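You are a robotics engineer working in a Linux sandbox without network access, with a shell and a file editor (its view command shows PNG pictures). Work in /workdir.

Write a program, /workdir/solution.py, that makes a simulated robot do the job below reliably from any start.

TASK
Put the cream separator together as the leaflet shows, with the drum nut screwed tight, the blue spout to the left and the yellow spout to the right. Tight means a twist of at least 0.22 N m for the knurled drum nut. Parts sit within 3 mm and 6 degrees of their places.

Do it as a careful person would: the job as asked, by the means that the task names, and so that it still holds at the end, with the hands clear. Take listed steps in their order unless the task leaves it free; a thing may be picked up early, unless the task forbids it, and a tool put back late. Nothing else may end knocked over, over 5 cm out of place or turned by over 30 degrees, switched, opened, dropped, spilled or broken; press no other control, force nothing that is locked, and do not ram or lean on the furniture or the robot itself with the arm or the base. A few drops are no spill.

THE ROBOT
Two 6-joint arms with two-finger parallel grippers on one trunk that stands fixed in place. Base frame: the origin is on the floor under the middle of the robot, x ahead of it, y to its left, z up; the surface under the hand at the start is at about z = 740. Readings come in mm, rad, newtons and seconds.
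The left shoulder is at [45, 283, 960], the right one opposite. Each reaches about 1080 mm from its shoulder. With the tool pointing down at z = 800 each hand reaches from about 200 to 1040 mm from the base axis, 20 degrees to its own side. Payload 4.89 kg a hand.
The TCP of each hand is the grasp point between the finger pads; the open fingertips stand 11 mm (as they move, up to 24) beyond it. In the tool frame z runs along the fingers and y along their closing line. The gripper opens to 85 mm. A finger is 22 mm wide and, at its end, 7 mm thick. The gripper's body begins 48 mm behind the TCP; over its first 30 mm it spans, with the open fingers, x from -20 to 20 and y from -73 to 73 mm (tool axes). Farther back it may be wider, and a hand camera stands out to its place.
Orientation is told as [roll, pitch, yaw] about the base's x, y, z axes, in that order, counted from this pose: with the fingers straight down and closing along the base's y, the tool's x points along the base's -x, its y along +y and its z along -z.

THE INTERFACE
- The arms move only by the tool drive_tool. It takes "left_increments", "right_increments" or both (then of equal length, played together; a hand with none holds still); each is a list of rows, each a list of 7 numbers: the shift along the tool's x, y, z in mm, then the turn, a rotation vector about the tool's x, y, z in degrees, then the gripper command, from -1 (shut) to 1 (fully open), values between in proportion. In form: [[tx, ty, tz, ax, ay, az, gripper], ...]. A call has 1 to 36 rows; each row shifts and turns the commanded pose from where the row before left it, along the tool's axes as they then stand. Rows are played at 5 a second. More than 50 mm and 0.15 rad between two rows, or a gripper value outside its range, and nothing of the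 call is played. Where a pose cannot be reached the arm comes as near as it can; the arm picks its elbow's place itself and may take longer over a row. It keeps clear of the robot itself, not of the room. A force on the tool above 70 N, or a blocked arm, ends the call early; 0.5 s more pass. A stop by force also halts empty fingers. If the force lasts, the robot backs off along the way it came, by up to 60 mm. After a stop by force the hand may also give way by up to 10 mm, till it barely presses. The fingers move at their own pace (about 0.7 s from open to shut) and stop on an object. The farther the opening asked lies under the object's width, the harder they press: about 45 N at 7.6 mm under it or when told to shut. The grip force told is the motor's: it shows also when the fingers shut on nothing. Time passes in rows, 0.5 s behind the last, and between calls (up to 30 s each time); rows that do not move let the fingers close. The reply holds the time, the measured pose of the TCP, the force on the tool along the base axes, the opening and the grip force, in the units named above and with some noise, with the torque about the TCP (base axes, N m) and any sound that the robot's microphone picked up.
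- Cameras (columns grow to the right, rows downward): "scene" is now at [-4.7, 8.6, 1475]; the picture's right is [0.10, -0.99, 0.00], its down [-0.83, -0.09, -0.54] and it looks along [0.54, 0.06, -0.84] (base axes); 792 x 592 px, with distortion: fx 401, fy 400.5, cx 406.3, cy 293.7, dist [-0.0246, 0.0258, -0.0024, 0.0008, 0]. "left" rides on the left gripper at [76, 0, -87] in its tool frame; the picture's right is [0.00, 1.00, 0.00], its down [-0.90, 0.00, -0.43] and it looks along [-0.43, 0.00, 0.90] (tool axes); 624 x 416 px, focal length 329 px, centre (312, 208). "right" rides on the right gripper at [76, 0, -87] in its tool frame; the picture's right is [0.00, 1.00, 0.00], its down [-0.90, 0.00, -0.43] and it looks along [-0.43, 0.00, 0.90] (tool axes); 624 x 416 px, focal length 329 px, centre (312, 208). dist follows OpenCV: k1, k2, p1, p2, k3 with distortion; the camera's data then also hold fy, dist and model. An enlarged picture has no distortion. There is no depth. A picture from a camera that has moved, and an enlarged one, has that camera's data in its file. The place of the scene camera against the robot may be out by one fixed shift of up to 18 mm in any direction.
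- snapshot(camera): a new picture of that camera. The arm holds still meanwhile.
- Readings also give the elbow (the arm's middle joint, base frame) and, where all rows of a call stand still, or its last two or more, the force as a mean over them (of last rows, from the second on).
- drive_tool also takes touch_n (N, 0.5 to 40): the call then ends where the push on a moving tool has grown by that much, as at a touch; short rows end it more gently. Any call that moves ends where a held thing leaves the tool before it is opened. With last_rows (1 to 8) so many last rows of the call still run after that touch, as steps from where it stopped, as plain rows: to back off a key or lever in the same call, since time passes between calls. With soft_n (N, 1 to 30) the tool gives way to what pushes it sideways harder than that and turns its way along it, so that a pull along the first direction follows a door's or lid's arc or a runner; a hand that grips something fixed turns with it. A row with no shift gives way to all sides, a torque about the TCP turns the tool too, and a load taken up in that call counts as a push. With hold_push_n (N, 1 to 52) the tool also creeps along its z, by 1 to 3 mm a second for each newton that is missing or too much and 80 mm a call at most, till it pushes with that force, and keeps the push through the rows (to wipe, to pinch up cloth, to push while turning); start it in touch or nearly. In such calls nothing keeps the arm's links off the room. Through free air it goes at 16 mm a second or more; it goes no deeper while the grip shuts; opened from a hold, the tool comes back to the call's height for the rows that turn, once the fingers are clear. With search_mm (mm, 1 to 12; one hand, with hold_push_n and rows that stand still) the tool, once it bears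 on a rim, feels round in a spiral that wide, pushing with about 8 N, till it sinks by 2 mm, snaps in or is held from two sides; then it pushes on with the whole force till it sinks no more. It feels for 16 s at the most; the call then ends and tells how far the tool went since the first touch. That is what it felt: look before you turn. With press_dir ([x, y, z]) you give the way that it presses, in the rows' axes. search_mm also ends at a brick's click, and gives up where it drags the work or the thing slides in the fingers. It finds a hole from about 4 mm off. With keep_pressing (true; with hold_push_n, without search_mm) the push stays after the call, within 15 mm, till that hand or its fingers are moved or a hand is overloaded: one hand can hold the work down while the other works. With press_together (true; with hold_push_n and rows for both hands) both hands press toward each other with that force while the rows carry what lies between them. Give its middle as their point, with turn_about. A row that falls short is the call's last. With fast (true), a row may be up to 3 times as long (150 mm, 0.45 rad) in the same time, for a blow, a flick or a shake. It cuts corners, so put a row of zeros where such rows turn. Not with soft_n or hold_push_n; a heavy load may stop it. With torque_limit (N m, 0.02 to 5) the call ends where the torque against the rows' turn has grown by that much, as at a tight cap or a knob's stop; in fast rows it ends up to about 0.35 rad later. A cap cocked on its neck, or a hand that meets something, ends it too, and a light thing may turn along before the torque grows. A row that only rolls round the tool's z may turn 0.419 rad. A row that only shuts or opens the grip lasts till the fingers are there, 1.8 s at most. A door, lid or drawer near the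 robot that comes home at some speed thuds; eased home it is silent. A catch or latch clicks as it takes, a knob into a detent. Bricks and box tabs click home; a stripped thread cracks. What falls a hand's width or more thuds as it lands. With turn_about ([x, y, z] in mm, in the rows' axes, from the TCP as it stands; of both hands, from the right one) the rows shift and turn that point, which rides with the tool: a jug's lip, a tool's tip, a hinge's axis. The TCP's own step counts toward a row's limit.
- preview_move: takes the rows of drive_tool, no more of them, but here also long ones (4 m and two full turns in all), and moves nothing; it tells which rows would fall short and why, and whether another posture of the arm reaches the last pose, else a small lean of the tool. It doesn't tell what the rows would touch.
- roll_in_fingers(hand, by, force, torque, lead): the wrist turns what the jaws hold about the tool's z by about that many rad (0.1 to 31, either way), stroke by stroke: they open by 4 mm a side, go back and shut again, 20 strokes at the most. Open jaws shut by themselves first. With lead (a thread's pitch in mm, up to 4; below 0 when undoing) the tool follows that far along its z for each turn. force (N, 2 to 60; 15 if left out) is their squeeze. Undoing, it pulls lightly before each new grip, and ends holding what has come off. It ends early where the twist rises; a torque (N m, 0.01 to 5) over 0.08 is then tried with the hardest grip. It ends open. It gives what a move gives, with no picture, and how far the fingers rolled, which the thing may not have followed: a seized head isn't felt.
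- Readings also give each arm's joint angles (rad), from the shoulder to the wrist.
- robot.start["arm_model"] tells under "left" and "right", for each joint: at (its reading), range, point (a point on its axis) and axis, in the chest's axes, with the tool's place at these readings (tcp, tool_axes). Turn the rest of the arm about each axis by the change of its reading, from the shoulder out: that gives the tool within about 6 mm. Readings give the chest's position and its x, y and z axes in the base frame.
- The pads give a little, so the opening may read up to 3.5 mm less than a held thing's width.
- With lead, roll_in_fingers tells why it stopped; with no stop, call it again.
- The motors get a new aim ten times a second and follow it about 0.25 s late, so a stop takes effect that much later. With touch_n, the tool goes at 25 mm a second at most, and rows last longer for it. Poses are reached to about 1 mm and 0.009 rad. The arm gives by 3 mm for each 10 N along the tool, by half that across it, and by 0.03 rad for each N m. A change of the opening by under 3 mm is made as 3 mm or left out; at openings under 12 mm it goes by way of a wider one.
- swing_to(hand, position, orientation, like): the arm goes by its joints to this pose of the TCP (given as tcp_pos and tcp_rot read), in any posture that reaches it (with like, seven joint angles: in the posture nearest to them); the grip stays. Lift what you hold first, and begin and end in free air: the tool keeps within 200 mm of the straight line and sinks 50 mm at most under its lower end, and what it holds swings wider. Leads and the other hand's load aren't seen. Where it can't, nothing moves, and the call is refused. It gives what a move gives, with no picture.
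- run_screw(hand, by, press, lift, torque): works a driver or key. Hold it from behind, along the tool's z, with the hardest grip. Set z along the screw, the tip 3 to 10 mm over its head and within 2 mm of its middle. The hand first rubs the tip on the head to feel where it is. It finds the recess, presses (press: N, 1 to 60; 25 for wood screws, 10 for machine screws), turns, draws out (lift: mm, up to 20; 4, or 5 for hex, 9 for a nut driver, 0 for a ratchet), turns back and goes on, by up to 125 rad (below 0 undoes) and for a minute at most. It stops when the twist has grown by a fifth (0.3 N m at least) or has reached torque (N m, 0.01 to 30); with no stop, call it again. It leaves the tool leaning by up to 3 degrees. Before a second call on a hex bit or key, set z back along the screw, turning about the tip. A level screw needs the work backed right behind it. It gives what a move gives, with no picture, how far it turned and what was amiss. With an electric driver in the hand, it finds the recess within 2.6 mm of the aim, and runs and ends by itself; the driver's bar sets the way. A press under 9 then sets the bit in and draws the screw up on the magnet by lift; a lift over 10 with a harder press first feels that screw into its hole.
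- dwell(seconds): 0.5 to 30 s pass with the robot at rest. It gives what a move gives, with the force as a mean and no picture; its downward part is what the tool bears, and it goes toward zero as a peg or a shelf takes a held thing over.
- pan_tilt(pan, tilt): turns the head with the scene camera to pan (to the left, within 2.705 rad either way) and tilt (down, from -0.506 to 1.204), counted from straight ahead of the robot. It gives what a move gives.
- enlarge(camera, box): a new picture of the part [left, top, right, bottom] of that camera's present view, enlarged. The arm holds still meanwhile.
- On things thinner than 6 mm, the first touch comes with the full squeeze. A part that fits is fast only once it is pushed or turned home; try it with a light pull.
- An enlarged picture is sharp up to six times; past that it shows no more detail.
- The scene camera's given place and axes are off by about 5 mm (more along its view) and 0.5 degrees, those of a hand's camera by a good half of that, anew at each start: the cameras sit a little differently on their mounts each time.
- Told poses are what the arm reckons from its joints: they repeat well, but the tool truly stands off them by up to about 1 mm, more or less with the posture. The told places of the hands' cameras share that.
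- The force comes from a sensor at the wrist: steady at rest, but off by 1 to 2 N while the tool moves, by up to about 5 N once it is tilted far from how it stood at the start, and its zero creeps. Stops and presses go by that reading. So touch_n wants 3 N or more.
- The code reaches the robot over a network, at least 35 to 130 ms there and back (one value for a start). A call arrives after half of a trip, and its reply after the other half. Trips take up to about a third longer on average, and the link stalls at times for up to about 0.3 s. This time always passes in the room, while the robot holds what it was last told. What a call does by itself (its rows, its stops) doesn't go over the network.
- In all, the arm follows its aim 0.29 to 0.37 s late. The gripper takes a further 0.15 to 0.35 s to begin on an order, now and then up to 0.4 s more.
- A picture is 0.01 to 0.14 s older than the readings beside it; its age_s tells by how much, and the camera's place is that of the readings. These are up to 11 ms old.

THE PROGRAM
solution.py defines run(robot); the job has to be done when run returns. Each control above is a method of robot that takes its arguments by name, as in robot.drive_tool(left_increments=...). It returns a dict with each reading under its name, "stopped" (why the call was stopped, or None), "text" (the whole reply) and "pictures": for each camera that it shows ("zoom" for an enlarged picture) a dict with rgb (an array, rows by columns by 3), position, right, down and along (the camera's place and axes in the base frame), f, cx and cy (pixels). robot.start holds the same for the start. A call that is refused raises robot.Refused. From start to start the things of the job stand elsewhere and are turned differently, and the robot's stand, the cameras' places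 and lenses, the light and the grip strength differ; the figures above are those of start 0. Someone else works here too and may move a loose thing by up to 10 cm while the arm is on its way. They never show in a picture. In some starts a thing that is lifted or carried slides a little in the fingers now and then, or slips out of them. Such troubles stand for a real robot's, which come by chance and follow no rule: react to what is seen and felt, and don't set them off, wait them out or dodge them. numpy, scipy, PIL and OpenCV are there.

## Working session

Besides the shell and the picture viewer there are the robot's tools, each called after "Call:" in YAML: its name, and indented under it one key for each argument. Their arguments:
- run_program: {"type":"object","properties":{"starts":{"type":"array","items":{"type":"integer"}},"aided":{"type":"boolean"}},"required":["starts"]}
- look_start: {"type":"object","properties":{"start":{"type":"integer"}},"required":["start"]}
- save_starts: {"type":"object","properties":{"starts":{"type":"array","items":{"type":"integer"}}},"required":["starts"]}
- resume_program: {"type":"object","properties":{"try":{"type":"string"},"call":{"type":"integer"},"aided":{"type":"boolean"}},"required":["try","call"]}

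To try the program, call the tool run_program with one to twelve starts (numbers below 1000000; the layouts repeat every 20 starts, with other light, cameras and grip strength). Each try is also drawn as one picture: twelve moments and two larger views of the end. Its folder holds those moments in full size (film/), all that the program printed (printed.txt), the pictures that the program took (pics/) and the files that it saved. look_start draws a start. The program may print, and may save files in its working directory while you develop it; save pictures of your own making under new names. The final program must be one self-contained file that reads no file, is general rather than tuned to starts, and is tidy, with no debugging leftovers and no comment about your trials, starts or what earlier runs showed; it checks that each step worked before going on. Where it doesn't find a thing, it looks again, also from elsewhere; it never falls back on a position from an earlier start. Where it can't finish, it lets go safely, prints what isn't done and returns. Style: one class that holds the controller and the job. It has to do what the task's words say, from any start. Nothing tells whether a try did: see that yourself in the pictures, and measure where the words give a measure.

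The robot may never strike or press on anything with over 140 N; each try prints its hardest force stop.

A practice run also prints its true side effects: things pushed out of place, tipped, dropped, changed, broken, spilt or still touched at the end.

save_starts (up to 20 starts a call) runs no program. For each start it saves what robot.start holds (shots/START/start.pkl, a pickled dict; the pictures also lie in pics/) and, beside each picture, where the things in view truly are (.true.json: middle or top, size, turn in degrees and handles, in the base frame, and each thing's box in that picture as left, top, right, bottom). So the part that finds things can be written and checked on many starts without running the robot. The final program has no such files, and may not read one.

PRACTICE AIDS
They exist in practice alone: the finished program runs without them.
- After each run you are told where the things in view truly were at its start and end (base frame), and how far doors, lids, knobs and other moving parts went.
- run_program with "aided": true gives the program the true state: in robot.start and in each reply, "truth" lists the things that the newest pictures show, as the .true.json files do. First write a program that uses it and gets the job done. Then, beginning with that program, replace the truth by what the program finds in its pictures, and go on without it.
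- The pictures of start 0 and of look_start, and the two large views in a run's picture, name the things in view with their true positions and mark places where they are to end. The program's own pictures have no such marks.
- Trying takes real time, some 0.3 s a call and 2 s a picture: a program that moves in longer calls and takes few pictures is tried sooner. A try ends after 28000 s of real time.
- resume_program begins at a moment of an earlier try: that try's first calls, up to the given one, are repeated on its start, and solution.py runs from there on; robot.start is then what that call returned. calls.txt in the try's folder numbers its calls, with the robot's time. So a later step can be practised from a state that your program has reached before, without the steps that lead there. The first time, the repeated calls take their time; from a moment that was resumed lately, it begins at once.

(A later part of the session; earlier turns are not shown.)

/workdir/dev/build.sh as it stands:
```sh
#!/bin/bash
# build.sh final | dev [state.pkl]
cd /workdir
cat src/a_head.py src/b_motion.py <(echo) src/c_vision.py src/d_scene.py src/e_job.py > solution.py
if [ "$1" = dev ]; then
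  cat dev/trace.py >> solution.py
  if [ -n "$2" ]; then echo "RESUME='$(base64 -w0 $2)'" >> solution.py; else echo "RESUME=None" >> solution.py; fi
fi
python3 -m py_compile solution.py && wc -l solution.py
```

```bash
cd /workdir && cat src/e_job.py
```

```text
    # ------------------------------------------------------------------ looking

    def look(self, hand, target=None, radius=0.0):
        """A hand's view, enlarged round a point if one is given."""
        pos, rot = self.pose(hand)
        if target is None:
            picture = self.call('snapshot', camera=hand)['pictures'][hand]
        else:
            local = ((target - pos) @ rot - CAMERA_PLACE) @ CAMERA_AXES
            scale = self.robot.start['pictures'][hand]['f'] / local[2]
            half = int(np.clip(radius * scale / 2, 18, PICTURE[1] / 4)) * np.array([3, 2])
            middle = np.clip(np.round(PICTURE / 2 + local[:2] * scale), half, PICTURE - half)
            box = np.r_[middle - half, middle + half].astype(int).tolist()
            picture = self.call('enlarge', camera=hand, box=box)['pictures']['zoom']
        return self.make_view(hand, picture, pos, self.state[hand + '_width'])

    def look_at(self, hand, thing, margin):
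        radius, height = self.size(thing.name)
        if 'spout' in thing.name:
            radius = PARTS[thing.name].bar[-1][0]
        return self.look(hand, thing.pos + thing.rot[:, 2] * height / 2,
                         max(radius, 0.4 * height) * 1.1 + margin)

    def vantage(self, target, distance, yaw=0.0, tilt=0.0, aside=0.0):
        """The pose of a tool whose camera looks at a point."""
        rot = self.tool(yaw, tilt)
        return target - rot @ (CAMERA_PLACE + CAMERA_AXES @ [aside, 0, distance]), rot

    def top(self):
        """The height of the separator as far as it is built."""
        return max((t.pos[2] + self.size(t.name)[1] for t in self.stack), default=TABLE)

    def survey(self, shift):
        """Views of the whole table, taken by both hands from above."""
        height = max(1070, self.top() + 60)
        self.opening = {hand: 85.0 for hand in SIDE}
        self.move({hand: [(np.r_[pos[:2], height], rot)] for hand, (pos, rot) in self.aim.items()})
        views = []
        for x, y in ((430, 210), (690, 210), (690, -50), (430, -50)):
            self.move({hand: [(np.array([x - abs(shift) / 2, y + shift + 270 * side, height]),
                               self.tool(0, -20))] for hand, side in SIDE.items()})
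            views += [self.look(hand) for hand in SIDE]
        return views

    def find_motor(self):
        """Finds the motor and calibrates both hands on it. Gives the survey's views."""
        for shift in (0, 70, -70):
            views = self.survey(shift)
            self.cloth = {hand: self.table_colour([v for v in views if v.hand == hand])
                          for hand in SIDE}
            self.stack = self.identify(views, ['motor'], [])
            if not self.stack:
                continue
            motor, places, misfits, close = self.stack[0], [], [], []
            rim = motor.pos + self.size('motor')[1] * UP
            for hand in SIDE:
                self.use(hand)
                for distance, yaw, tilt, aside in ((200, -80, 5, 0), (200, 0, 15, 45),
                                                   (260, 0, -25, -60), (200, 80, 5, 0)):
                    self.travel(hand, *self.vantage(rim, distance, yaw, tilt, aside))
                    close.append(self.look(hand, rim, 85))
                self.offsets[hand], place, misfit = self.calibrate(close[-4:], motor.pos)
                places.append(place)
                misfits.append(misfit)
            motor.pos = np.mean(places, 0)
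            turned = [rot for rot in (self.aligned(motor, v) for v in close) if rot is not None]
            if turned and max(misfits) < 0.3 and np.linalg.norm(places[0] - places[1]) < 4:
                for view in views:
                    self.mount(view, self.offsets[view.hand])
                motor.rot = turned[-1]
                motor.rot = self.label_side(motor, views + close)
                return views
            self.offsets = {hand: np.zeros(6) for hand in SIDE}
        raise RuntimeError('the motor was not found')

    def measure_motor(self, facing):
        """Looks anew where the empty motor stands; facing is about where it should face."""
        hand, motor = self.hand, self.stack[0]
        for distance, reach in ((340, 125), (200, 12)):
            rim = motor.pos + self.size('motor')[1] * UP
            self.travel(hand, *self.vantage(rim, distance), 85)
            view = self.look(hand, rim, 75 + reach)
            motor.pos = self.candidates('motor', view, motor.pos, LEVEL, reach, distance / 300)[0][1]
        seen = self.fit('motor', view, motor.pos, LEVEL, (2, 2, 0, 0, 0, 0))
        rot = self.aligned(seen, view)
        if rot is None or seen.match < 0.4:
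            raise RuntimeError('the motor is lost')
        motor.pos = seen.pos
        motor.rot = self.turn('z', facing + self.wrap(self.heading(rot) - facing, 180))

    def take_stock(self, views=None):
        """Finds all parts that are still to be fitted, looking again for any that it misses."""
        missing = ORDER[len(self.stack) - 1:]
        self.loose = []
        for shift in (0, 70, -70):
            views = views or self.survey(shift)
            for thing in self.identify(views, missing, self.stack + self.loose):
                self.loose.append(thing)
                missing.remove(thing.name)
            self.leaflet = self.trace_leaflet(views, self.stack + self.loose) or self.leaflet
            if not missing:
                break
            views = None
        self.board = self.board or [(*thing.pos[:2], 55, TABLE, TABLE + 16) for thing in self.loose
                                    if thing.name in ('seal', 'stopper')]

    def locate(self, hand, thing):
        """The pose of a part on the table from a close picture, or None if it isn't there."""
        view = self.look_at(hand, thing, 15)
        fits = []
        for rest in PARTS[thing.name].rests:
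            pos = np.r_[thing.pos[:2], TABLE + rest]
            pos = self.candidates(thing.name, view, pos, LEVEL, 16, 0.5)[0][1]
            fits.append(self.fit(thing.name, view, pos, thing.rot, (2, 2, 0.5, 0, 0, 0)))
        seen = max(fits, key=lambda fit: fit.match)
        if seen.match < 0.45:
            return None
        if PARTS[thing.name].bar:
            rot = self.aligned(seen, view)
            if rot is not None and (thing.name == 'base' or self.between(rot, thing.rot) < 8):
                seen.rot = rot
        return seen

    def between(self, rot, other, period=360):
        return abs(self.wrap(self.heading(rot) - self.heading(other), period))

    def forget(self, thing):
        self.loose = [other for other in self.loose if other is not thing]

    def search(self, hand, thing):
        """Looks for a part that is not where it was: first nearby, then all over the table."""
        self.forget(thing)
        height = max(1040, self.top() + 60)
        self.travel(hand, np.array([max(thing.pos[0], 380), thing.pos[1], height]),
                    self.tool(0, -15), 85)
        found = self.identify([self.look(hand)], [thing.name], self.stack + self.loose)
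        if found and np.linalg.norm(found[0].pos - thing.pos) < 150:
            self.loose += found
        else:
            self.take_stock()

    # ------------------------------------------------------------------ planning

    def seats(self, name):
        """The poses in which a part may end up in the separator."""
        motor, grip = self.stack[0], GRIPS[name]
        support = next(thing for thing in self.stack if thing.name == grip.on)
        pos = np.r_[support.pos[:2], TABLE + grip.seat]
        if name == 'disc':
            pos[2] += DISC_PITCH * sum(thing.name == name for thing in self.stack)
        facing = self.heading(motor.rot)
        headings = {'base': [facing, facing + 180], 'blue spout': [facing / 2 + 135],
                    'yellow spout': [facing / 2 - 45]}.get(name, range(0, 360, 15))
        return [Record(name=name, pos=pos, rot=self.turn('z', heading)) for heading in headings]

    @staticmethod
    def holding_at(held, thing):
        """The tool's pose that brings a held part to a pose."""
        rot = thing.rot @ held.rot.T
        return thing.pos - rot @ held.pos, rot

    def grasp(self, thing, way):
        """The tool's pose on a part; the lowest corner of the pads is at the grip's height."""
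        grip, rot = GRIPS[thing.name], self.tool(way.yaw, way.tilt)
        corner = -11 * np.sign(way.tilt) * rot[:, 0]
        pos = (thing.pos + grip.height * thing.rot[:, 2] + way.side * grip.wall * rot[:, 1]
               - self.tip(grip.width) * rot[:, 2])
        return pos + (corner if grip.wall else corner * UP), rot

    def approach(self, thing, way):
        """The poses from the close look down to the grasp."""
        pos, rot = self.grasp(thing, way)
        over = pos + (self.size(thing.name)[1] - GRIPS[thing.name].height + 9) * UP
        hover = over + way.out + 12 * UP - 65 * rot[:, 2]
        return [(hover, rot), (over + way.out, rot), (over, rot), (pos, rot)]

    @staticmethod
    def escape(grasp, way, rise):
        pos, rot = grasp
        return [(pos + 8 * UP, rot), (pos + 8 * UP + way.out, rot), (pos + rise * UP + way.out, rot)]

    def inside(self, thing):
        """Whether a part is in or on the separator."""
        return np.linalg.norm((thing.pos - self.stack[0].pos)[:2]) < 50

    def ways(self, thing):
        """All ways to take a part, the plainest first."""
        grip = GRIPS[thing.name]
        away = np.r_[(thing.pos - self.stack[0].pos)[:2], 0]
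        away /= max(np.linalg.norm(away), 1)
        ways = [Record(yaw=yaw, tilt=tilt, side=side, out=away * out, gaps={},
                       cost=abs(yaw) / 60 + abs(tilt) / 6 + out / 15)
                for yaw, tilt, side, out in product(range(-135, 136, 15), grip.tilts,
                                                    (1, -1) if grip.wall else (0,), (0, 25, 55))]
        if 'spout' in thing.name:
            ways = [way for way in ways
                    if abs(self.wrap(way.yaw + 90 * way.side - self.heading(thing.rot))) > 28]
        if thing.name == 'seal' and self.inside(thing):
            # A seal that has caught on the base's step can be pinched only on its high side.
            for way in ways:
                way.cost += 200 * way.side * thing.rot[:, 2] @ self.tool(way.yaw)[:, 1]
        return sorted(ways, key=lambda way: way.cost)

    def releases(self, hand, held, yaw):
        """The tool's poses that seat a held part with room for the hand, the handiest first."""
        poses = [self.holding_at(held, seat) for seat in self.seats(held.name)]
        obstacles = self.obstacles(stack=False)
        for pose in sorted(poses, key=lambda pose: abs(self.yaw(pose[1]) - yaw / 2)):
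            if abs(self.yaw(pose[1])) < 140 and self.clearance(hand, [pose], 50, obstacles) > 10:
                yield pose

    def room(self, hand, thing, way):
        """The least gap to other things while a part is taken in this way."""
        poses = self.approach(thing, way)
        obstacles = self.obstacles(but=thing, stack=not self.inside(thing))
        wrist = poses[-1][0] - 242 * poses[-1][1][:, 2]
        if np.hypot(wrist[0] - 60, wrist[1] - 420 * SIDE[hand]) < 270:
            return -1
        held = self.in_tool(thing, poses[-1])
        down = self.path(poses[0], poses, 25)
        up = self.path(poses[-1], self.escape(poses[-1], way, 150), 25)
        return min(self.clearance(hand, down, GRIPS[thing.name].opening, obstacles),
                   self.clearance(hand, up, GRIPS[thing.name].width, obstacles, held) + 5)

    def plan(self, thing):
        """Chooses a hand and a way to take a part so that it can be seated, and frees that hand."""
        divide = 40 - 90 * SIDE.get(self.hand, 0)
        hands = sorted(SIDE, key=lambda hand: SIDE[hand] * (divide - thing.pos[1]))
        ways = self.ways(thing)
        for margin, hand, way in product((14, 7, 1), hands, ways):
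            if hand not in way.gaps:
                way.gaps[hand] = self.room(hand, thing, way)
            if way.gaps[hand] < margin:
                continue
            way.gaps[hand] = -1
            poses = self.approach(thing, way)
            release = next(self.releases(hand, self.in_tool(thing, poses[-1]), way.yaw), None)
            if release is None:
                continue
            self.use(hand)
            high = [(pos + 130 * UP, rot) for pos, rot in (poses[-1], release)]
            if self.reachable(hand, self.route(hand, self.aim[hand], poses[0]) + poses[1:] + high
                              + [release]):
                return hand, way
        raise RuntimeError(f'there is no room to take the {thing.name}')

    # ------------------------------------------------------------------ handling

    def holds(self, hand, name):
        width = GRIPS[name].width
        return abs(self.state[hand + '_width'] - width) < min(3.5, width / 2)

    def take(self, name):
        """Picks a part up from the table."""
        for _ in range(6):
            things = [thing for thing in self.loose if thing.name == name]
            if not things:
                raise RuntimeError(f'the {name} was not found')
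            thing = max(things, key=lambda thing: np.linalg.norm(thing.pos - self.stack[0].pos))
            way = self.reach_for(thing)
            seen = self.locate(self.hand, thing)
            if seen is None:
                self.search(self.hand, thing)
                continue
            changed = np.linalg.norm(seen.pos - thing.pos) > 7
            thing.pos, thing.rot = seen.pos, seen.rot
            if not changed and self.clasp(self.hand, thing, way):
                self.forget(thing)
                self.taken = thing, way
                self.move({self.hand: self.escape(self.aim[self.hand], way, 25)}, 15)
                return
        raise RuntimeError(f'the {name} could not be gripped')

    def reach_for(self, thing):
        """Brings a hand over a part. Gives the way in which it will take it."""
        hand, way = self.plan(thing)
        self.travel(hand, *self.approach(thing, way)[0], GRIPS[thing.name].opening)
        return way

    def clasp(self, hand, thing, way):
        """Goes down on a part and grips it; comes back up if it isn't between the fingers."""
        poses = self.approach(thing, way)
        pos, rot = poses[-1]
        self.move({hand: poses[1:3]}, 30)
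        touched = self.feel(hand, pos, rot, gentle=6)
        if self.pose(hand)[0][2] < pos[2] + 2.5:
            if touched:
                self.move({hand: [(self.aim[hand][0] + 0.7 * UP, rot)]})
            held = self.in_tool(thing, self.pose(hand))
            if self.gauge(hand, held, (2, 2, 1, 0, 0, 0)).match > 0.35:
                self.grip(hand, 0)
                if self.holds(hand, thing.name):
                    held.pos[1] = self.in_tool(thing, (pos, rot)).pos[1]
                    self.load = held
                    return True
                self.grip(hand, GRIPS[thing.name].opening)
        self.move({hand: poses[2::-1]}, 30)
        return False

    def gauge(self, hand, held, *plays):
        """A part's pose in the tool frame from a picture, by the first play that explains it."""
        view = self.look_at(hand, self.carried(held, self.pose(hand)), 8)
        thing = self.carried(held, view.tool)
        tips = view.tool[0] + self.tip(GRIPS[held.name].width) * view.tool[1][:, 2], view.tool[1]
        best = None
        for play in plays:
            seen = self.fit(held.name, view, thing.pos, thing.rot, play, tips)
            best = seen if best is None or seen.match > best.match + 0.08 else best
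            if best.match > 0.7:
                break
        return Record(**vars(self.in_tool(best, view.tool)), match=best.match)

    def lower(self, hand):
        """Carries the held part over the separator and feels it down onto its seat."""
        name = self.load.name
        firm = (1.5, 1, 1.5, 2.5, 2.5, 2) if GRIPS[name].wall else (1, 0.6, 1, 0, 0, 0)
        rise = self.top() + 16 - self.seats(name)[0].pos[2]
        release = next(self.releases(hand, self.load, self.yaw(self.aim[hand][1])), None)
        if release is None:
            raise RuntimeError(f'there is no room to seat the {name}')
        pos, rot = release
        self.move({hand: self.route(hand, self.aim[hand], (pos + rise * UP, rot), self.load)}, 35)
        for _ in range(3):
            held = self.gauge(hand, self.load, firm, np.add(firm, (2, 0, 3, 1, 4, 0)))
            if not self.holds(hand, name) or held.match < 0.3:
                raise RuntimeError(f'the {name} has slipped')
            self.load = held
            pos, rot = min((self.holding_at(held, seat) for seat in self.seats(name)),
                           key=lambda pose: abs(self.yaw(pose[1]) - self.yaw(rot)))
            self.move({hand: [(pos + (rise - 8) * UP, rot)]})
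            # The palm meets the spindle before the lowest discs are down; they slide the rest.
            end = max(pos[2], self.top() - 48) if name == 'disc' else pos[2]
            touched = self.feel(hand, np.r_[pos[:2], end - 7], rot, gentle=16,
                                soft_n=2.5 + self.lean(rot @ TOOL_DOWN) / 8)
            spare = {'seal': 7, 'nut': NUT_TRAVEL + 2}.get(name, 3)
            if not self.holds(hand, name) or touched and self.pose(hand)[0][2] < end + spare:
                return
            self.move({hand: [(pos + rise * UP, rot)]}, 15)
        raise RuntimeError(f'the {name} does not go onto its seat')

    def tighten(self, hand):
        """Screws the nut down until it resists with the torque asked."""
        for _ in range(4):
            stopped = self.call('roll_in_fingers', hand=hand, by=9.0, force=15, torque=NUT_TORQUE,
                                lead=2.0)['stopped']
            self.aim[hand] = self.pose(hand)
            if stopped:
                break
        self.tight = 'torque asked' in (stopped or '')

    def let_go(self, hand, name):
        """Opens the fingers and draws them straight up."""
        self.load = None
        self.grip(hand, GRIPS[name].release)
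        pos, rot = self.aim[hand]
        height = max(self.top(), self.seats(name)[0].pos[2] + self.size(name)[1]) + 40
        rising = self.path(self.aim[hand], [(pos + 10 * UP, rot)], 5)
        self.move({hand: rising + [(np.r_[pos[:2], max(height, pos[2] + 20)], rot)]}, 25)

    def put_back(self, hand):
        """Sets the held part down where it was taken from."""
        thing, way = self.taken
        poses = self.approach(thing, way)
        rot = poses[-1][1]
        pos = thing.pos - rot @ self.load.pos
        down = self.escape((pos + 6 * UP, rot), way, 25)[::-1]
        self.move({hand: self.route(hand, self.aim[hand], down[0], self.load) + down[1:]}, 25)
        self.feel(hand, pos - 6 * UP, rot, gentle=20)
        self.load = None
        self.grip(hand, GRIPS[thing.name].opening)
        self.move({hand: poses[2::-1]}, 20)

    def empty_hand(self):
        """Ends a grip safely, wherever it stands."""
        if self.load:
            hand, name = self.hand, self.load.name
            if self.holds(hand, name):
                try:
                    return self.put_back(hand)
                except RuntimeError:
                    if self.load and self.holds(hand, name):
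                        pos, rot = self.aim[hand]
                        self.feel(hand, np.r_[pos[:2], TABLE], rot)
            self.let_go(hand, name)

    # ------------------------------------------------------------------ checking

    def inspect(self, hand, name, yaw):
        """A part's pose in the separator from a picture taken above it, and if it is seated."""
        seat = self.seats(name)[0]
        radius, height = self.size(name)
        above = max(self.top(), seat.pos[2] + height) + 40 + 1.1 * radius
        self.travel(hand, np.r_[seat.pos[:2], above], self.tool(yaw), 85)
        view = self.look_at(hand, seat, 12)
        seen = self.fit(name, view, seat.pos, seat.rot, (1.5, 1.5, 1.5, 1.5, 1.5, 0))
        if seen.match < 0.5:
            astray = self.fit(name, view, seat.pos + 4 * UP, seat.rot, (4, 4, 5, 4, 4, 0))
            seen = astray if astray.match > seen.match + 0.1 else seen
        askew = 0
        if PARTS[name].bar:
            rot = self.aligned(seen, view)
            seen.rot = seen.rot if rot is None else rot
            askew = 90 if rot is None else self.between(rot, seat.rot, 180 if name == 'base' else 360)
        off = seen.pos - seat.pos
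        seen.seated = (seen.match > 0.35 and np.hypot(*off[:2]) < (5 if name == 'float' else 2.7)
                       and abs(off[2]) < 2.7 and askew < 3.5 and (name != 'nut' or self.tight)
                       and self.lean(seen.rot) < (1.5 if name == 'seal' else 3.5))
        return seen

    def verify(self, name):
        """Looks for a part on its seat, also from other sides. Gives its best sighting."""
        first = 0 if 'spout' in name else np.clip(self.yaw(self.aim[self.hand][1]), -45, 45)
        sightings = []
        for yaw in (first, first + 70, first - 70):
            sightings.append(self.inspect(self.hand, name, yaw))
            if sightings[-1].seated:
                break
        return max(sightings, key=lambda seen: (seen.seated, seen.match))

    # ------------------------------------------------------------------ the job

    def face_motor(self):
        """Turns the motor's label to the front, pushing its lugs round with open fingers."""
        hand, motor = self.hand, self.stack[0]
        for _ in range(5):
            facing = self.heading(motor.rot)
            angle = self.wrap(-90 - facing)
            if abs(angle) < 3.5:
                return
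            sense = np.sign(angle)
            sweep = angle + 17 * sense
            first = self.wrap(facing + 90 - 35 * sense + sweep / 2, 180) - sweep / 2
            pos = motor.pos + (GRIPS['base'].seat + 0.7 + self.tip(73)) * UP
            self.travel(hand, pos + 50 * UP, self.tool(first), 73)
            self.feel(hand, pos, self.tool(first), gentle=8)
            view = self.look(hand)
            there = self.fit('motor', view, motor.pos, LEVEL, (1.5, 1.5, 1, 0, 0, 0)).match > 0.3
            if there and self.pose(hand)[0][2] < pos[2] + 3:
                pos = np.r_[pos[:2], self.aim[hand][0][2]]
                yaws = np.r_[np.linspace(first, first + sweep, int(abs(sweep) / 5) + 2),
                             first + sweep - 5 * sense * np.arange(4)]
                self.drive({hand: [(pos, self.tool(yaw)) for yaw in yaws]})
                facing += angle
            self.move({hand: [(pos + 50 * UP, self.aim[hand][1])]}, 20)
            self.measure_motor(facing)
        raise RuntimeError('the motor could not be turned to the front')

    def fetch(self, name, astray):
        """Takes a part from the table, or from the separator if it sits astray there."""
        if astray is None:
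            return self.take(name)
        way = self.reach_for(astray)
        if not self.clasp(self.hand, astray, way):
            raise RuntimeError(f'the {name} could not be gripped again')
        if name == 'nut':
            self.call('roll_in_fingers', hand=self.hand, by=-25.0, force=15, lead=-2.0)
            self.aim[self.hand] = self.pose(self.hand)
            if not self.holds(self.hand, name):
                raise RuntimeError('the nut does not come off')

    def install(self, name):
        """Fits a part and checks it; what went wrong is put right and tried again."""
        astray = None
        for _ in range(5):
            try:
                self.fetch(name, astray)
                self.lower(self.hand)
                if name == 'nut':
                    self.tighten(self.hand)
                self.let_go(self.hand, name)
            except RuntimeError as error:
                print(f'Trouble with the {name}: {error}')
                self.empty_hand()
            seen = self.verify(name)
            if seen.seated:
                seen.pos[2] = self.seats(name)[0].pos[2]
                self.stack.append(seen)
                return
            astray = seen if seen.match > 0.45 else None
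            if astray is None:
                if name == 'base':
                    self.measure_motor(self.heading(self.stack[0].rot))
                    self.face_motor()
                self.take_stock()
        raise RuntimeError(f'the {name} could not be fitted')

    def assemble(self):
        try:
            self.take_stock(self.find_motor())
            self.face_motor()
            while len(self.stack) <= len(ORDER):
                self.install(ORDER[len(self.stack) - 1])
            print('The separator is assembled.')
        except (RuntimeError, self.robot.Refused) as error:
            print(f'Stopped: {error}. Not fitted: {", ".join(ORDER[max(len(self.stack) - 1, 0):])}.')
        try:
            self.empty_hand()
            for hand in SIDE:
                self.park(hand)
        except (RuntimeError, self.robot.Refused) as error:
            print(f'The hands could not be drawn back: {error}.')


def run(robot):
    SeparatorJob(robot).assemble()
```

```bash
cd /workdir && cat dev/trace.py dev/ed.py dev/vlib.py
```

```text
# ---- development tracing (not part of the final program)
import pickle as _pk, time as _tm, traceback as _tb
from PIL import Image as _Im
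np.set_printoptions(suppress=True, precision=1, linewidth=200)
_NM={'separator motor':'motor','drum base':'base','rubber seal':'seal','cone disc':'disc','parting disc':'parting disc','drum hood':'hood','skim milk spout':'blue spout','cream spout':'yellow spout','float chamber':'chamber','float':'float','milk bowl':'bowl','milk stopper':'stopper','knurled drum nut':'nut'}
def _f(x):
    if isinstance(x,Record) and hasattr(x,'pos'):
        s=f"<{x.name} {np.round(x.pos,1)} h{SeparatorJob.heading(x.rot):.1f} l{SeparatorJob.lean(x.rot):.1f}"
        return s+(f" m{x.match:.2f}>" if hasattr(x,'match') else '>')
    if isinstance(x,Record) and hasattr(x,'yaw'): return f"<way yaw{x.yaw} t{x.tilt} s{x.side} out{np.linalg.norm(x.out):.0f}>"
    if isinstance(x,Record): return '<view>'
    if isinstance(x,(list,tuple)): return '['+', '.join(map(_f,x))+']' if not(len(x) and isinstance(x[0],Record) and hasattr(x[0],'image')) else '<views>'
    if isinstance(x,np.ndarray) and x.shape==(3,3): return f'R(yaw{SeparatorJob.yaw(x):.0f})'
    if isinstance(x,np.ndarray): return str(np.round(x,1))
    if isinstance(x,float): return f'{x:.2f}'
    return str(x)[:70]
class Traced(SeparatorJob):
    n=0; pics=0; ctx=[]; truth=None; last_pic=None
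    def say(self,*a): print(f"[{self.state['clock']:.0f}s c{self.n}]",*a)
    def call(self,control,**k):
        r=super().call(control,**k); self.n+=1
        if r.get('truth') is not None: self.truth=r['truth']
        if control!='preview_move':
            heard=[l for l in r['text'].split('\n') if l.startswith('heard')]
            if heard: self.say('   ',heard)
            if r.get('stopped') and 'as was asked' not in r['stopped']: self.say('   STOP',r['stopped'][:150])
        if control=='roll_in_fingers': self.say('   roll',r.get('fingers rolled'),r.get('strokes'),self.pose(k['hand'])[0])
        return r
    def make_view(self,hand,picture,tcp,width):
        self.pics+=1; tag=f"v{self.pics:03d}_{self.ctx[-1] if self.ctx else ''}".replace(' ','-'); self.last_pic=tag
        p={k:v for k,v in picture.items() if k!='rgb'}
        p.update(hand=hand,tcp=(tcp,self.pose(hand)[1]),width=width,truth=self.truth,offsets=self.offsets[hand],cloth=self.cloth,load=self.load and vars(self.load),stack=[vars(t) for t in self.stack],loose=[vars(t) for t in self.loose])
        _pk.dump(p,open(tag+'.pkl','wb')); _Im.fromarray(picture['rgb']).save(tag+'.png')
        return super().make_view(hand,picture,tcp,width)
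    def true(self,thing):
        c=[t for t in self.truth or [] if _NM.get(t['name'])==thing.name]
        if not c: return ''
        mid=thing.pos+thing.rot@[29*('spout' in thing.name),0,self.size(thing.name)[1]/2]
        t=min(c,key=lambda t:np.linalg.norm(np.array(t['centre'])-mid))
        return f"| true-est {np.round(np.array(t['centre'])-mid,1)} yaw{t['yaw']} tilt{t['tilt']}"
    def save_state(self):
        d={k:v for k,v in vars(self).items() if k not in('robot','state','sections','truth') and not callable(v)}
        def plain(v):
            if isinstance(v,Record): return {'__rec':{k:plain(x) for k,x in vars(v).items()}}
            if isinstance(v,list): return [plain(x) for x in v]
            return v
        _pk.dump({k:plain(v) for k,v in d.items()},open(f'state_c{self.n:04d}.pkl','wb'))
def _wrap(name):
    def method(self,*a,**k):
        what=next((x.name if isinstance(x,Record) else x for x in a if isinstance(x,Record) and hasattr(x,'name') or isinstance(x,str) and x in PARTS),self.load.name if self.load else '')
        if name=='install': self.say('=====',what); self.save_state()
        self.ctx.append(name+'_'+what); t=_tm.process_time(); before=self.load
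        try: r=getattr(SeparatorJob,name)(self,*a,**k)
        except Exception as e:
            self.say(name,'RAISED',repr(e)[:200]); raise
        finally: self.ctx.pop()
        extra=''
        if name in('locate','inspect'): extra=(self.true(r) if isinstance(r,Record) else '')+' '+self.last_pic+(' NOTSEATED' if name=='inspect' and not r.seated else '')
        if name=='gauge':
            before=a[1]; extra=f'm{r.match:.2f} d_in_tool {np.round(r.pos-before.pos,1)} {np.round(np.degrees(Rotation.from_matrix(r.rot@before.rot.T).as_rotvec()),1)} '+self.true(self.carried(r,self.pose(a[0])))+' '+self.last_pic
            self.say('  gauge',extra); return r
        if name in('locate','plan','search'): a=a[:1] if name=='locate' else ()
        if name=='feel': h=a[0]; a=(); extra=f"goal-err {self.pose(h)[0]-k.pop('_g',0)} F{self.state[h+'_wrist_force']} w{self.state[h+'_width']}"; r=r and 'touch'
        if name=='take_stock': extra=' '.join(f'{t.name[:4]}({t.pos[0]:.0f},{t.pos[1]:.0f}){t.match:.2f}' for t in self.loose)+f' leaflet {np.array(self.leaflet)[[0,-5],:2].tolist() if self.leaflet else None}'; a=()
        if name in('find_motor','face_motor','measure_motor'): extra=_f(self.stack[0])+self.true(self.stack[0])
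        if name not in('install','take','survey'): self.say(' ',name,_f(list(a)) if a else '','->',_f(r),extra,f'cpu{_tm.process_time()-t:.1f}' if _tm.process_time()-t>2 else '')
        return r
    setattr(Traced,name,method)
for _n in 'install take plan locate search gauge inspect feel grip find_motor take_stock face_motor survey calibrate put_back measure_motor'.split():
    if hasattr(SeparatorJob,_n): _wrap(_n)
_feel=Traced.feel
def _feel2(self,hand,pos,rot,*a,**k):
    self.ctx.append('feel')
    try: r=SeparatorJob.feel(self,hand,pos,rot,*a,**k)
    finally: self.ctx.pop()
    self.say('  feel','touch' if r else 'free',f"at {self.pose(hand)[0]} vs goal {self.pose(hand)[0]-pos} F{self.state[hand+'_wrist_force']} w{self.state[hand+'_width']}")
    return r
Traced.feel=_feel2
def run(robot):
    job=Traced(robot)
    try:
        if RESUME:
            def rec(v):
                if isinstance(v,dict) and '__rec' in v: return Record(**{k:rec(x) for k,x in v['__rec'].items()})
                if isinstance(v,list): return [rec(x) for x in v]
                return v
            import base64
            vars(job).update({k:rec(v) for k,v in _pk.loads(base64.b64decode(RESUME)).items()})
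            robot.start.setdefault('pictures',{})
            for h in SIDE: robot.start['pictures'].setdefault(h,{'f':328.6})
            job.take_stock=lambda views=None: Traced.take_stock(job) if views is None else None
            job.find_motor=lambda: 1
            job.face_motor=lambda: None
        job.assemble()
    except Exception: _tb.print_exc(file=__import__('sys').stdout)
    job.say('end')
def sub(p,old,new,cnt=1):
    s=open(p).read(); assert old in s,(p,old); open(p,'w').write(s.replace(old,new) if cnt==0 else s.replace(old,new,cnt))
def between(p,a,b,new):
    s=open(p).read(); i=s.index(a); k=s.index(b,i) if b else len(s); open(p,'w').write(s[:i]+new+s[k:])
A,B,C,D,E=('/workdir/src/'+f for f in('a_head.py','b_motion.py','c_vision.py','d_scene.py','e_job.py'))
T='/workdir/dev/trace.py'
import pickle,numpy as np,cv2,time,glob,json
from PIL import Image
np.set_printoptions(suppress=True,precision=2,linewidth=170)
src=open('/workdir/src/a_head.py').read()+open('/workdir/src/c_vision.py').read()
import os
if os.path.exists('/workdir/src/d_scene.py'): src+=open('/workdir/src/d_scene.py').read()
exec(src)
def job():
    j=SeparatorJob.__new__(SeparatorJob); j.offsets={'left':np.zeros(6),'right':np.zeros(6)}; j.sections={}; return j
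def ld(j,f,w=None):
    p=pickle.load(open(f if f.endswith('.pkl') else f+'.pkl','rb')); p.setdefault('rgb',None)
    if p['rgb'] is None: p['rgb']=np.array(Image.open(f.replace('.pkl','')+'.png').convert('RGB'))
    if 'offsets' in p and getattr(j,'own',True): j.offsets[p['hand']]=p['offsets']
    if p.get('cloth'): j.cloth=p['cloth']
    v=j.make_view(p['hand'],p,p['tcp'][0],p.get('width',85) if w is None else w); v.p=p; return v
def draw(j,v,things,out=None,k=1):
    im=np.nan_to_num(v.image,nan=120).astype(np.uint8); im=(im*.5+v.p['rgb']*.5).astype(np.uint8) if hasattr(v,'p') else im
    im=cv2.resize(im,None,fx=k,fy=k,interpolation=cv2.INTER_CUBIC)
    for t in things:
        rings=np.array(PARTS[t.name].rings); P=j.circle(rings[:,:1],rings[:,1:],np.arange(0,360,5.))
        ok=j.exposed(t.name,P,(v.origin-t.pos)@t.rot)
        for u in j.project(v,t.pos+P[ok]@t.rot.T)*k:
            if 0<=u[0]<im.shape[1] and 0<=u[1]<im.shape[0]: im[int(u[1]),int(u[0])]=(255,0,255)
    if out: Image.fromarray(im).save(out)
    return im
def sheet(ims,cols=3,out='/workdir/t.png'):
    ims=list(ims); h=max(i.shape[0] for i in ims); w=max(i.shape[1] for i in ims)
    ims=[np.pad(i,((0,h-i.shape[0]),(0,w-i.shape[1]),(0,0))) for i in ims]
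    while len(ims)%cols: ims.append(ims[0]*0)
    Image.fromarray(np.vstack([np.hstack(ims[i:i+cols]) for i in range(0,len(ims),cols)])).save(out)
```

```bash
cd /workdir && dev/build.sh dev
```

```text
1290 solution.py
```

Call:
run_program:
  starts: [0,2,7]
  aided: true

```text
start 0: the program ran to its end; ended at 631 s after 312 calls; force stops 0; side effects: none; picture: runs/018_start0/film.png
truly, at the start (base frame, mm): separator motor middle [470.0, 100.0, 792.0], turned -90.0 degrees; drum base middle [295.0, -92.0, 799.0], turned -84.0 degrees; rubber seal middle [273.0, 176.0, 759.0], turned -95.0 degrees; cone disc middle [456.0, -133.0, 753.0], turned -81.0 degrees; cone disc middle [608.0, -107.0, 753.0], turned 73.0 degrees; cone disc middle [472.0, -225.0, 753.0], turned -77.0 degrees; cone disc middle [559.0, -359.0, 753.0], turned -50.0 degrees; cone disc middle [611.0, 94.0, 753.0], turned 35.0 degrees; cone disc middle [612.0, -256.0, 753.0], turned 150.0 degrees; parting disc middle [516.0, -473.0, 755.0], turned -49.0 degrees; drum hood middle [443.0, -322.0, 786.0], turned -89.0 degrees; skim milk spout middle [310.0, 429.0, 777.0], turned 93.0 degrees; cream spout middle [299.0, -271.0, 763.0], turned -87.0 degrees; float chamber middle [584.0, 266.0, 771.0], turned -5.0 degrees; float middle [427.0, 423.0, 752.0], turned -173.0 degrees; milk bowl middle [596.0, 506.0, 781.0], turned 113.0 degrees
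truly, at the end (base frame, mm): separator motor middle [470.0, 100.0, 792.0], turned -90.0 degrees; drum base middle [470.0, 100.0, 873.0], turned -89.0 degrees; rubber seal middle [471.0, 100.0, 825.0], turned -110.0 degrees; cone disc middle [470.0, 99.0, 872.0], turned -79.0 degrees; cone disc middle [470.0, 99.0, 864.0], turned 74.0 degrees; cone disc middle [470.0, 99.0, 856.0], turned -91.0 degrees; cone disc middle [470.0, 99.0, 880.0], turned 51.0 degrees; skim milk spout middle [471.0, 128.0, 875.0], turned 90.0 degrees; cream spout middle [471.0, 69.0, 907.0], turned -90.0 degrees; float chamber middle [472.0, 97.0, 941.0], turned -5.0 degrees; float middle [473.0, 98.0, 953.0], turned -173.0 degrees; milk bowl middle [473.0, 97.0, 1005.0], turned 109.0 degrees; milk stopper middle [473.0, 96.0, 1023.0], turned -95.0 degrees; knurled drum nut middle [470.0, 100.0, 927.0], turned -22.0 degrees; drying board middle [276.0, 208.0, 751.0], turned -95.0 degrees
t0 s0 out0>]  
[552s c266]   locate [left] -> <float [426.7 423.3 740.2] h0.0 l0.0 m0.83> | true-est [ 0.3 -0.3 -0.2] yaw-173.0 tilt0 v073_locate_float 
[556s c268]   feel free at [426.7 423.3 780.5] vs goal [-0.  -0.  -0.2] F[0.3, 0.0, -0.3] w28.5
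[556s c269]   gauge m0.83 d_in_tool [0.3 0.3 0.9] [ 0. -0. -0.] | true-est [ 0.6 -0.6  0.7] yaw-173.0 tilt0 v074_gauge_float
[557s c270]   grip [left, 0] -> 12.80  
[564s c273]   gauge m0.92 d_in_tool [0.2 0.3 1.1] [ 0. -0. -0.] | true-est [-0.  -0.2  1.2] yaw-173.0 tilt0 v075_gauge_float
[568s c275]   feel touch at [473.4  98.4 981.5] vs goal [0.3 1.2 6. ] F[0.0, 0.6, 0.2] w12.8
[570s c276]   grip [left, 17] -> 17.20  
[573s c279]   inspect [left, float, 0.11] -> <float [473.1  98.3 940.6] h0.0 l0.2 m0.74> | true-est [-0.1 -0.3  0.4] yaw-173.0 tilt0 v076_inspect_float 
[573s c279] ===== bowl
[573s c280]   plan  -> [left, <way yaw0 t0 s0 out0>]  
[577s c282]   locate [left] -> <bowl [596.2 506.1 740.3] h0.0 l0.0 m1.09> | true-est [-0.2 -0.1 -0.3] yaw113.0 tilt0 v077_locate_bowl 
[583s c284]   feel free at [596.  505.8 778.8] vs goal [-0.2 -0.3  0.2] F[0.0, 0.3, -0.8] w38.0
[583s c285]   gauge m1.07 d_in_tool [0.5 0.5 0.8] [-0.  0. -0.] | true-est [ 0.3 -0.6  0.5] yaw113.0 tilt0 v078_gauge_bowl
[585s c286]   grip [left, 0] -> 20.80  
[592s c289]   gauge m1.02 d_in_tool [0.4 0.3 0.9] [ 0.  0. -0.] | true-est [0.4 0.  0.7] yaw109.0 tilt0 v079_gauge_bowl
[596s c291]   feel touch at [ 473.2   97.8 1002.7] vs goal [0.2 0.6 6.3] F[-0.9, -0.1, 1.1] w20.8
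[597s c292]   grip [left, 34] -> 34.50  
[601s c295]   inspect [left, bowl, 0.11] -> <bowl [473.5  97.6 964.6] h0.0 l0.1 m1.05> | true-est [ 0.5  0.3 -0.6] yaw109.0 tilt0 v080_inspect_bowl 
[601s c295] ===== stopper
[601s c296]   plan  -> [left, <way yaw0 t0 s0 out0>]  
[604s c298]   locate [left] -> <stopper [280.  263.2 745.6] h0.0 l0.0 m1.14>  v081_locate_stopper 
[608s c300]   feel free at [280.7 263.3 849.7] vs goal [ 0.7  0.1 -0.1] F[-0.2, -0.2, -0.1] w42.5
[608s c301]   gauge m1.06 d_in_tool [-0.5  0.3  1.7] [-0.  0.  0.]  v082_gauge_stopper
[610s c302]   grip [left, 0] -> 22.00  
[616s c305]   gauge m1.11 d_in_tool [-0.3  0.5  1.6] [-0.  0. -0.]  v083_gauge_stopper
[623s c307]   feel touch at [ 473.9   96.4 1076.9] vs goal [ 0.  -0.5  5.2] F[-0.3, 0.2, 0.6] w22.0
[624s c308]   grip [left, 38] -> 38.50  
[628s c311]   inspect [left, stopper, 0.12] -> <stopper [473.9  97.5 971.2] h-0.0 l0.5 m1.51>  v084_inspect_stopper 
The separator is assembled.
[631s c312] end

start 2: the program ran to its end; ended at 643 s after 323 calls; force stops 0; side effects: none; picture: runs/018_start2/film.png
truly, at the start (base frame, mm): separator motor middle [557.0, 90.0, 792.0], turned 177.0 degrees; drum base middle [340.0, -84.0, 799.0], turned -91.0 degrees; rubber seal middle [301.0, 125.0, 759.0], turned -92.0 degrees; cone disc middle [451.0, -63.0, 753.0], turned -83.0 degrees; cone disc middle [447.0, -149.0, 753.0], turned -78.0 degrees; cone disc middle [452.0, -239.0, 753.0], turned -84.0 degrees; cone disc middle [561.0, -52.0, 753.0], turned -90.0 degrees; cone disc middle [597.0, -136.0, 753.0], turned -89.0 degrees; cone disc middle [549.0, -226.0, 753.0], turned -91.0 degrees; parting disc middle [588.0, -325.0, 755.0], turned -100.0 degrees; drum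 hood middle [421.0, -418.0, 786.0], turned -78.0 degrees; skim milk spout middle [329.0, 410.0, 777.0], turned 94.0 degrees; cream spout middle [321.0, -247.0, 763.0], turned -88.0 degrees; float chamber middle [538.0, 306.0, 771.0], turned -107.0 degrees; float middle [397.0, 156.0, 752.0], turned -44.0 degrees; milk bowl middle [520.0, 528.0, 781.0], turned 9.0 degrees
truly, at the end (base frame, mm): separator motor middle [558.0, 91.0, 792.0], turned -91.0 degrees; drum base middle [558.0, 90.0, 873.0], turned -90.0 degrees; rubber seal middle [558.0, 90.0, 825.0], turned -106.0 degrees; cone disc middle [558.0, 90.0, 872.0], turned -82.0 degrees; cone disc middle [558.0, 90.0, 856.0], turned -77.0 degrees; cone disc middle [558.0, 90.0, 880.0], turned -90.0 degrees; cone disc middle [558.0, 90.0, 864.0], turned -88.0 degrees; cone disc middle [558.0, 90.0, 848.0], turned -90.0 degrees; skim milk spout middle [559.0, 120.0, 875.0], turned 90.0 degrees; cream spout middle [559.0, 61.0, 907.0], turned -90.0 degrees; float chamber middle [558.0, 89.0, 941.0], turned -106.0 degrees; float middle [559.0, 88.0, 953.0], turned -44.0 degrees; milk bowl middle [558.0, 88.0, 1005.0], turned 8.0 degrees; milk stopper middle [559.0, 88.0, 1023.0], turned -92.0 degrees; knurled drum nut middle [558.0, 90.0, 927.0], turned -154.0 degrees
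ft, <way yaw0 t0 s0 out0>]  
[564s c277]   locate [left] -> <float [397.2 155.7 740. ] h0.0 l0.0 m0.80> | true-est [-0.2  0.3  0. ] yaw-44.0 tilt0 v076_locate_float 
[568s c279]   feel free at [397.1 155.5 780.7] vs goal [-0.1 -0.2  0.3] F[0.0, 0.3, 0.8] w27.7
[568s c280]   gauge m0.65 d_in_tool [0.4 0.5 0.6] [ 0. -0. -0.] | true-est [ 0.2 -0.2  0.6] yaw-44.0 tilt0 v077_gauge_float
[570s c281]   grip [left, 0] -> 12.90  
[575s c284]   gauge m0.84 d_in_tool [0.3 0.5 0.9] [-0.  0.  0.] | true-est [ 0.  -0.2  0.7] yaw-44.0 tilt0 v078_gauge_float
[580s c286]   feel touch at [558.8  88.5 982. ] vs goal [-0.  -0.4  6.4] F[-0.1, 0.0, 1.2] w12.9
[581s c287]   grip [left, 17] -> 17.20  
[584s c290]   inspect [left, float, 0.11] -> <float [558.6  88.6 940.9] h0.0 l0.4 m0.70> | true-est [0.4 0.3 0.1] yaw-44.0 tilt0 v079_inspect_float 
[584s c290] ===== bowl
[584s c291]   plan  -> [left, <way yaw0 t0 s0 out0>]  
[588s c293]   locate [left] -> <bowl [520.9 528.  740. ] h0.0 l0.0 m0.91> | true-est [-0.9  0.   0. ] yaw9.0 tilt0 v080_locate_bowl 
[595s c295]   feel free at [521.4 528.3 779.1] vs goal [0.5 0.3 0.8] F[-0.3, 0.1, 0.7] w37.8
[595s c296]   gauge m0.88 d_in_tool [1.5 0.8 0.4] [ 0. -0. -0.] | true-est [ 0.7 -0.7  0.4] yaw9.0 tilt0 v081_gauge_bowl
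[596s c297]   grip [left, 0] -> 21.40  
[603s c300]   gauge m0.79 d_in_tool [0.  0.4 1.9] [ 0.3 -0.6 -0. ] | true-est [0.4 0.  2. ] yaw9.0 tilt0 v082_gauge_bowl
[608s c302]   feel touch at [ 559.9   89.  1003.4] vs goal [0.3 0.2 5.4] F[-0.3, 1.0, 0.6] w21.4
[609s c303]   grip [left, 34] -> 33.90  
[612s c306]   inspect [left, bowl, -0.00] -> <bowl [558.9  88.4 964.4] h0.0 l0.7 m0.91> | true-est [-0.5  0.3 -0.4] yaw8.0 tilt0 v083_inspect_bowl 
[612s c306] ===== stopper
[612s c307]   plan  -> [left, <way yaw0 t0 s0 out0>]  
[615s c309]   locate [left] -> <stopper [305.  212.4 745.5] h0.0 l0.0 m1.13>  v084_locate_stopper 
[620s c311]   feel free at [305.2 212.4 849.3] vs goal [ 0.2  0.  -0.4] F[-0.7, 0.1, 0.5] w42.1
[620s c312]   gauge m1.10 d_in_tool [-0.6  0.2  1.9] [-0. -0. -0.]  v085_gauge_stopper
[622s c313]   grip [left, 0] -> 21.80  
[628s c316]   gauge m1.04 d_in_tool [-0.5  0.8  1.6] [-0. -0. -0.]  v086_gauge_stopper
[635s c318]   feel touch at [ 558.5   87.8 1076.6] vs goal [-0.1 -0.1  5.2] F[-0.7, 0.7, 0.7] w21.8
[637s c319]   grip [left, 38] -> 37.80  
[640s c322]   inspect [left, stopper, 0.00] -> <stopper [559.9  88.2 970.8] h-0.0 l0.5 m1.38>  v087_inspect_stopper 
The separator is assembled.
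[643s c323] end

start 7: the program ran to its end; ended at 667 s after 319 calls; force stops 0; side effects: none; picture: runs/018_start7/film.png
truly, at the start (base frame, mm): separator motor middle [455.0, 76.0, 792.0], turned -100.0 degrees; drum base middle [284.0, -147.0, 799.0], turned -97.0 degrees; rubber seal middle [297.0, 71.0, 759.0], turned -94.0 degrees; cone disc middle [602.0, 21.0, 753.0], turned -152.0 degrees; cone disc middle [427.0, -184.0, 753.0], turned 150.0 degrees; cone disc middle [458.0, -318.0, 753.0], turned -86.0 degrees; cone disc middle [561.0, -91.0, 753.0], turned -87.0 degrees; cone disc middle [543.0, -189.0, 753.0], turned 73.0 degrees; cone disc middle [609.0, -304.0, 753.0], turned -172.0 degrees; parting disc middle [489.0, -483.0, 755.0], turned 43.0 degrees; drum hood middle [416.0, -79.0, 786.0], turned -98.0 degrees; skim milk spout middle [316.0, 403.0, 777.0], turned 92.0 degrees; cream spout middle [324.0, -343.0, 763.0], turned -89.0 degrees; float chamber middle [678.0, 206.0, 771.0], turned -67.0 degrees; float middle [517.0, 241.0, 752.0], turned 20.0 degrees; milk bowl middle [580.0, 540.0, 781.0], turned -35.0 degrees
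truly, at the end (base frame, mm): separator motor middle [456.0, 76.0, 792.0], turned -90.0 degrees; drum base middle [456.0, 76.0, 873.0], turned -89.0 degrees; rubber seal middle [456.0, 76.0, 825.0], turned -75.0 degrees; cone disc middle [455.0, 76.0, 880.0], turned -151.0 degrees; cone disc middle [455.0, 76.0, 864.0], turned 165.0 degrees; cone disc middle [455.0, 76.0, 872.0], turned -86.0 degrees; cone disc middle [456.0, 75.0, 856.0], turned 75.0 degrees; drum hood middle [455.0, 76.0, 874.0], turned -98.0 degrees; skim milk spout middle [457.0, 105.0, 875.0], turned 90.0 degrees; cream spout middle [457.0, 46.0, 907.0], turned -90.0 degrees; float chamber middle [458.0, 74.0, 941.0], turned -68.0 degrees; float middle [460.0, 73.0, 953.0], turned 19.0 degrees; milk bowl middle [459.0, 74.0, 1005.0], turned -35.0 degrees; milk stopper middle [459.0, 74.0, 1023.0], turned -95.0 degrees; knurled drum nut middle [456.0, 76.0, 927.0], turned -91.0 degrees
 <way yaw0 t0 s0 out0>]  
[587s c273]   locate [left] -> <float [517.8 241.6 739.9] h0.0 l0.0 m0.85> | true-est [-0.8 -0.6  0.1] yaw20.0 tilt0 v076_locate_float 
[592s c275]   feel free at [517.5 241.1 780.3] vs goal [-0.3 -0.5 -0.1] F[0.0, 0.7, 0.5] w28.1
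[592s c276]   gauge m0.86 d_in_tool [0.7 0.3 0.5] [-0.  0. -0.] | true-est [-0.1 -0.9  0.6] yaw20.0 tilt0 v077_gauge_float
[593s c277]   grip [left, 0] -> 12.80  
[599s c280]   gauge m0.92 d_in_tool [0.6 0.5 0.7] [-0. -0. -0.] | true-est [ 0.2 -0.5  0.6] yaw20.0 tilt0 v078_gauge_float
[604s c282]   feel touch at [458.7  72.6 981.4] vs goal [ 0.3 -0.6  6.3] F[-0.5, 0.5, 0.9] w12.8
[605s c283]   grip [left, 17] -> 16.80  
[609s c286]   inspect [left, float, 0.29] -> <float [458.3  72.9 940.6] h0.0 l0.4 m0.76> | true-est [-0.2  0.   0.4] yaw20.0 tilt0 v079_inspect_float 
[609s c286] ===== bowl
[609s c287]   plan  -> [left, <way yaw0 t0 s0 out0>]  
[612s c289]   locate [left] -> <bowl [580.  539.8 740.1] h0.0 l0.0 m1.08> | true-est [-0.   0.2 -0.1] yaw-35.0 tilt0 v080_locate_bowl 
[619s c291]   feel free at [579.8 539.6 779.4] vs goal [-0.2 -0.2  1. ] F[0.0, 0.7, 0.1] w38.4
[619s c292]   gauge m0.97 d_in_tool [0.8 0.4 0.5] [0. 0. 0.] | true-est [ 0.8 -0.2  0.4] yaw-35.0 tilt0 v081_gauge_bowl
[621s c293]   grip [left, 0] -> 21.10  
[628s c296]   gauge m0.94 d_in_tool [0.8 0.5 0.8] [ 0.  0. -0.] | true-est [ 1.1 -0.1  0.6] yaw-35.0 tilt0 v082_gauge_bowl
[632s c298]   feel touch at [ 458.8   73.8 1003.3] vs goal [0.3 0.6 6.2] F[-1.2, 1.4, 0.5] w20.8
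[633s c299]   grip [left, 34] -> 33.60  
[637s c302]   inspect [left, bowl, -0.11] -> <bowl [459.1  73.6 964.3] h0.0 l0.3 m1.06> | true-est [ 0.   0.3 -0.3] yaw-35.0 tilt0 v083_inspect_bowl 
[637s c302] ===== stopper
[637s c303]   plan  -> [left, <way yaw0 t0 s0 out0>]  
[640s c305]   locate [left] -> <stopper [303.3 158.  745.6] h0.0 l0.0 m1.27>  v084_locate_stopper 
[645s c307]   feel free at [303.8 157.3 849.3] vs goal [ 0.5 -0.7 -0.6] F[-0.4, 0.7, 0.6] w42.4
[645s c308]   gauge m1.11 d_in_tool [-0.1  0.5  1.6] [-0.  0. -0.]  v085_gauge_stopper
[647s c309]   grip [left, 0] -> 22.10  
[653s c312]   gauge m1.08 d_in_tool [-0.3  0.3  2. ] [-0. -0. -0.]  v086_gauge_stopper
[660s c314]   feel touch at [ 459.6   73.5 1076.4] vs goal [0.3 0.2 4.8] F[-0.4, 0.7, 0.5] w22.1
[661s c315]   grip [left, 38] -> 37.60  
[664s c318]   inspect [left, stopper, -0.11] -> <stopper [460.   73.2 971.4] h0.0 l0.9 m1.62>  v087_inspect_stopper 
The separator is assembled.
[667s c319] end
```

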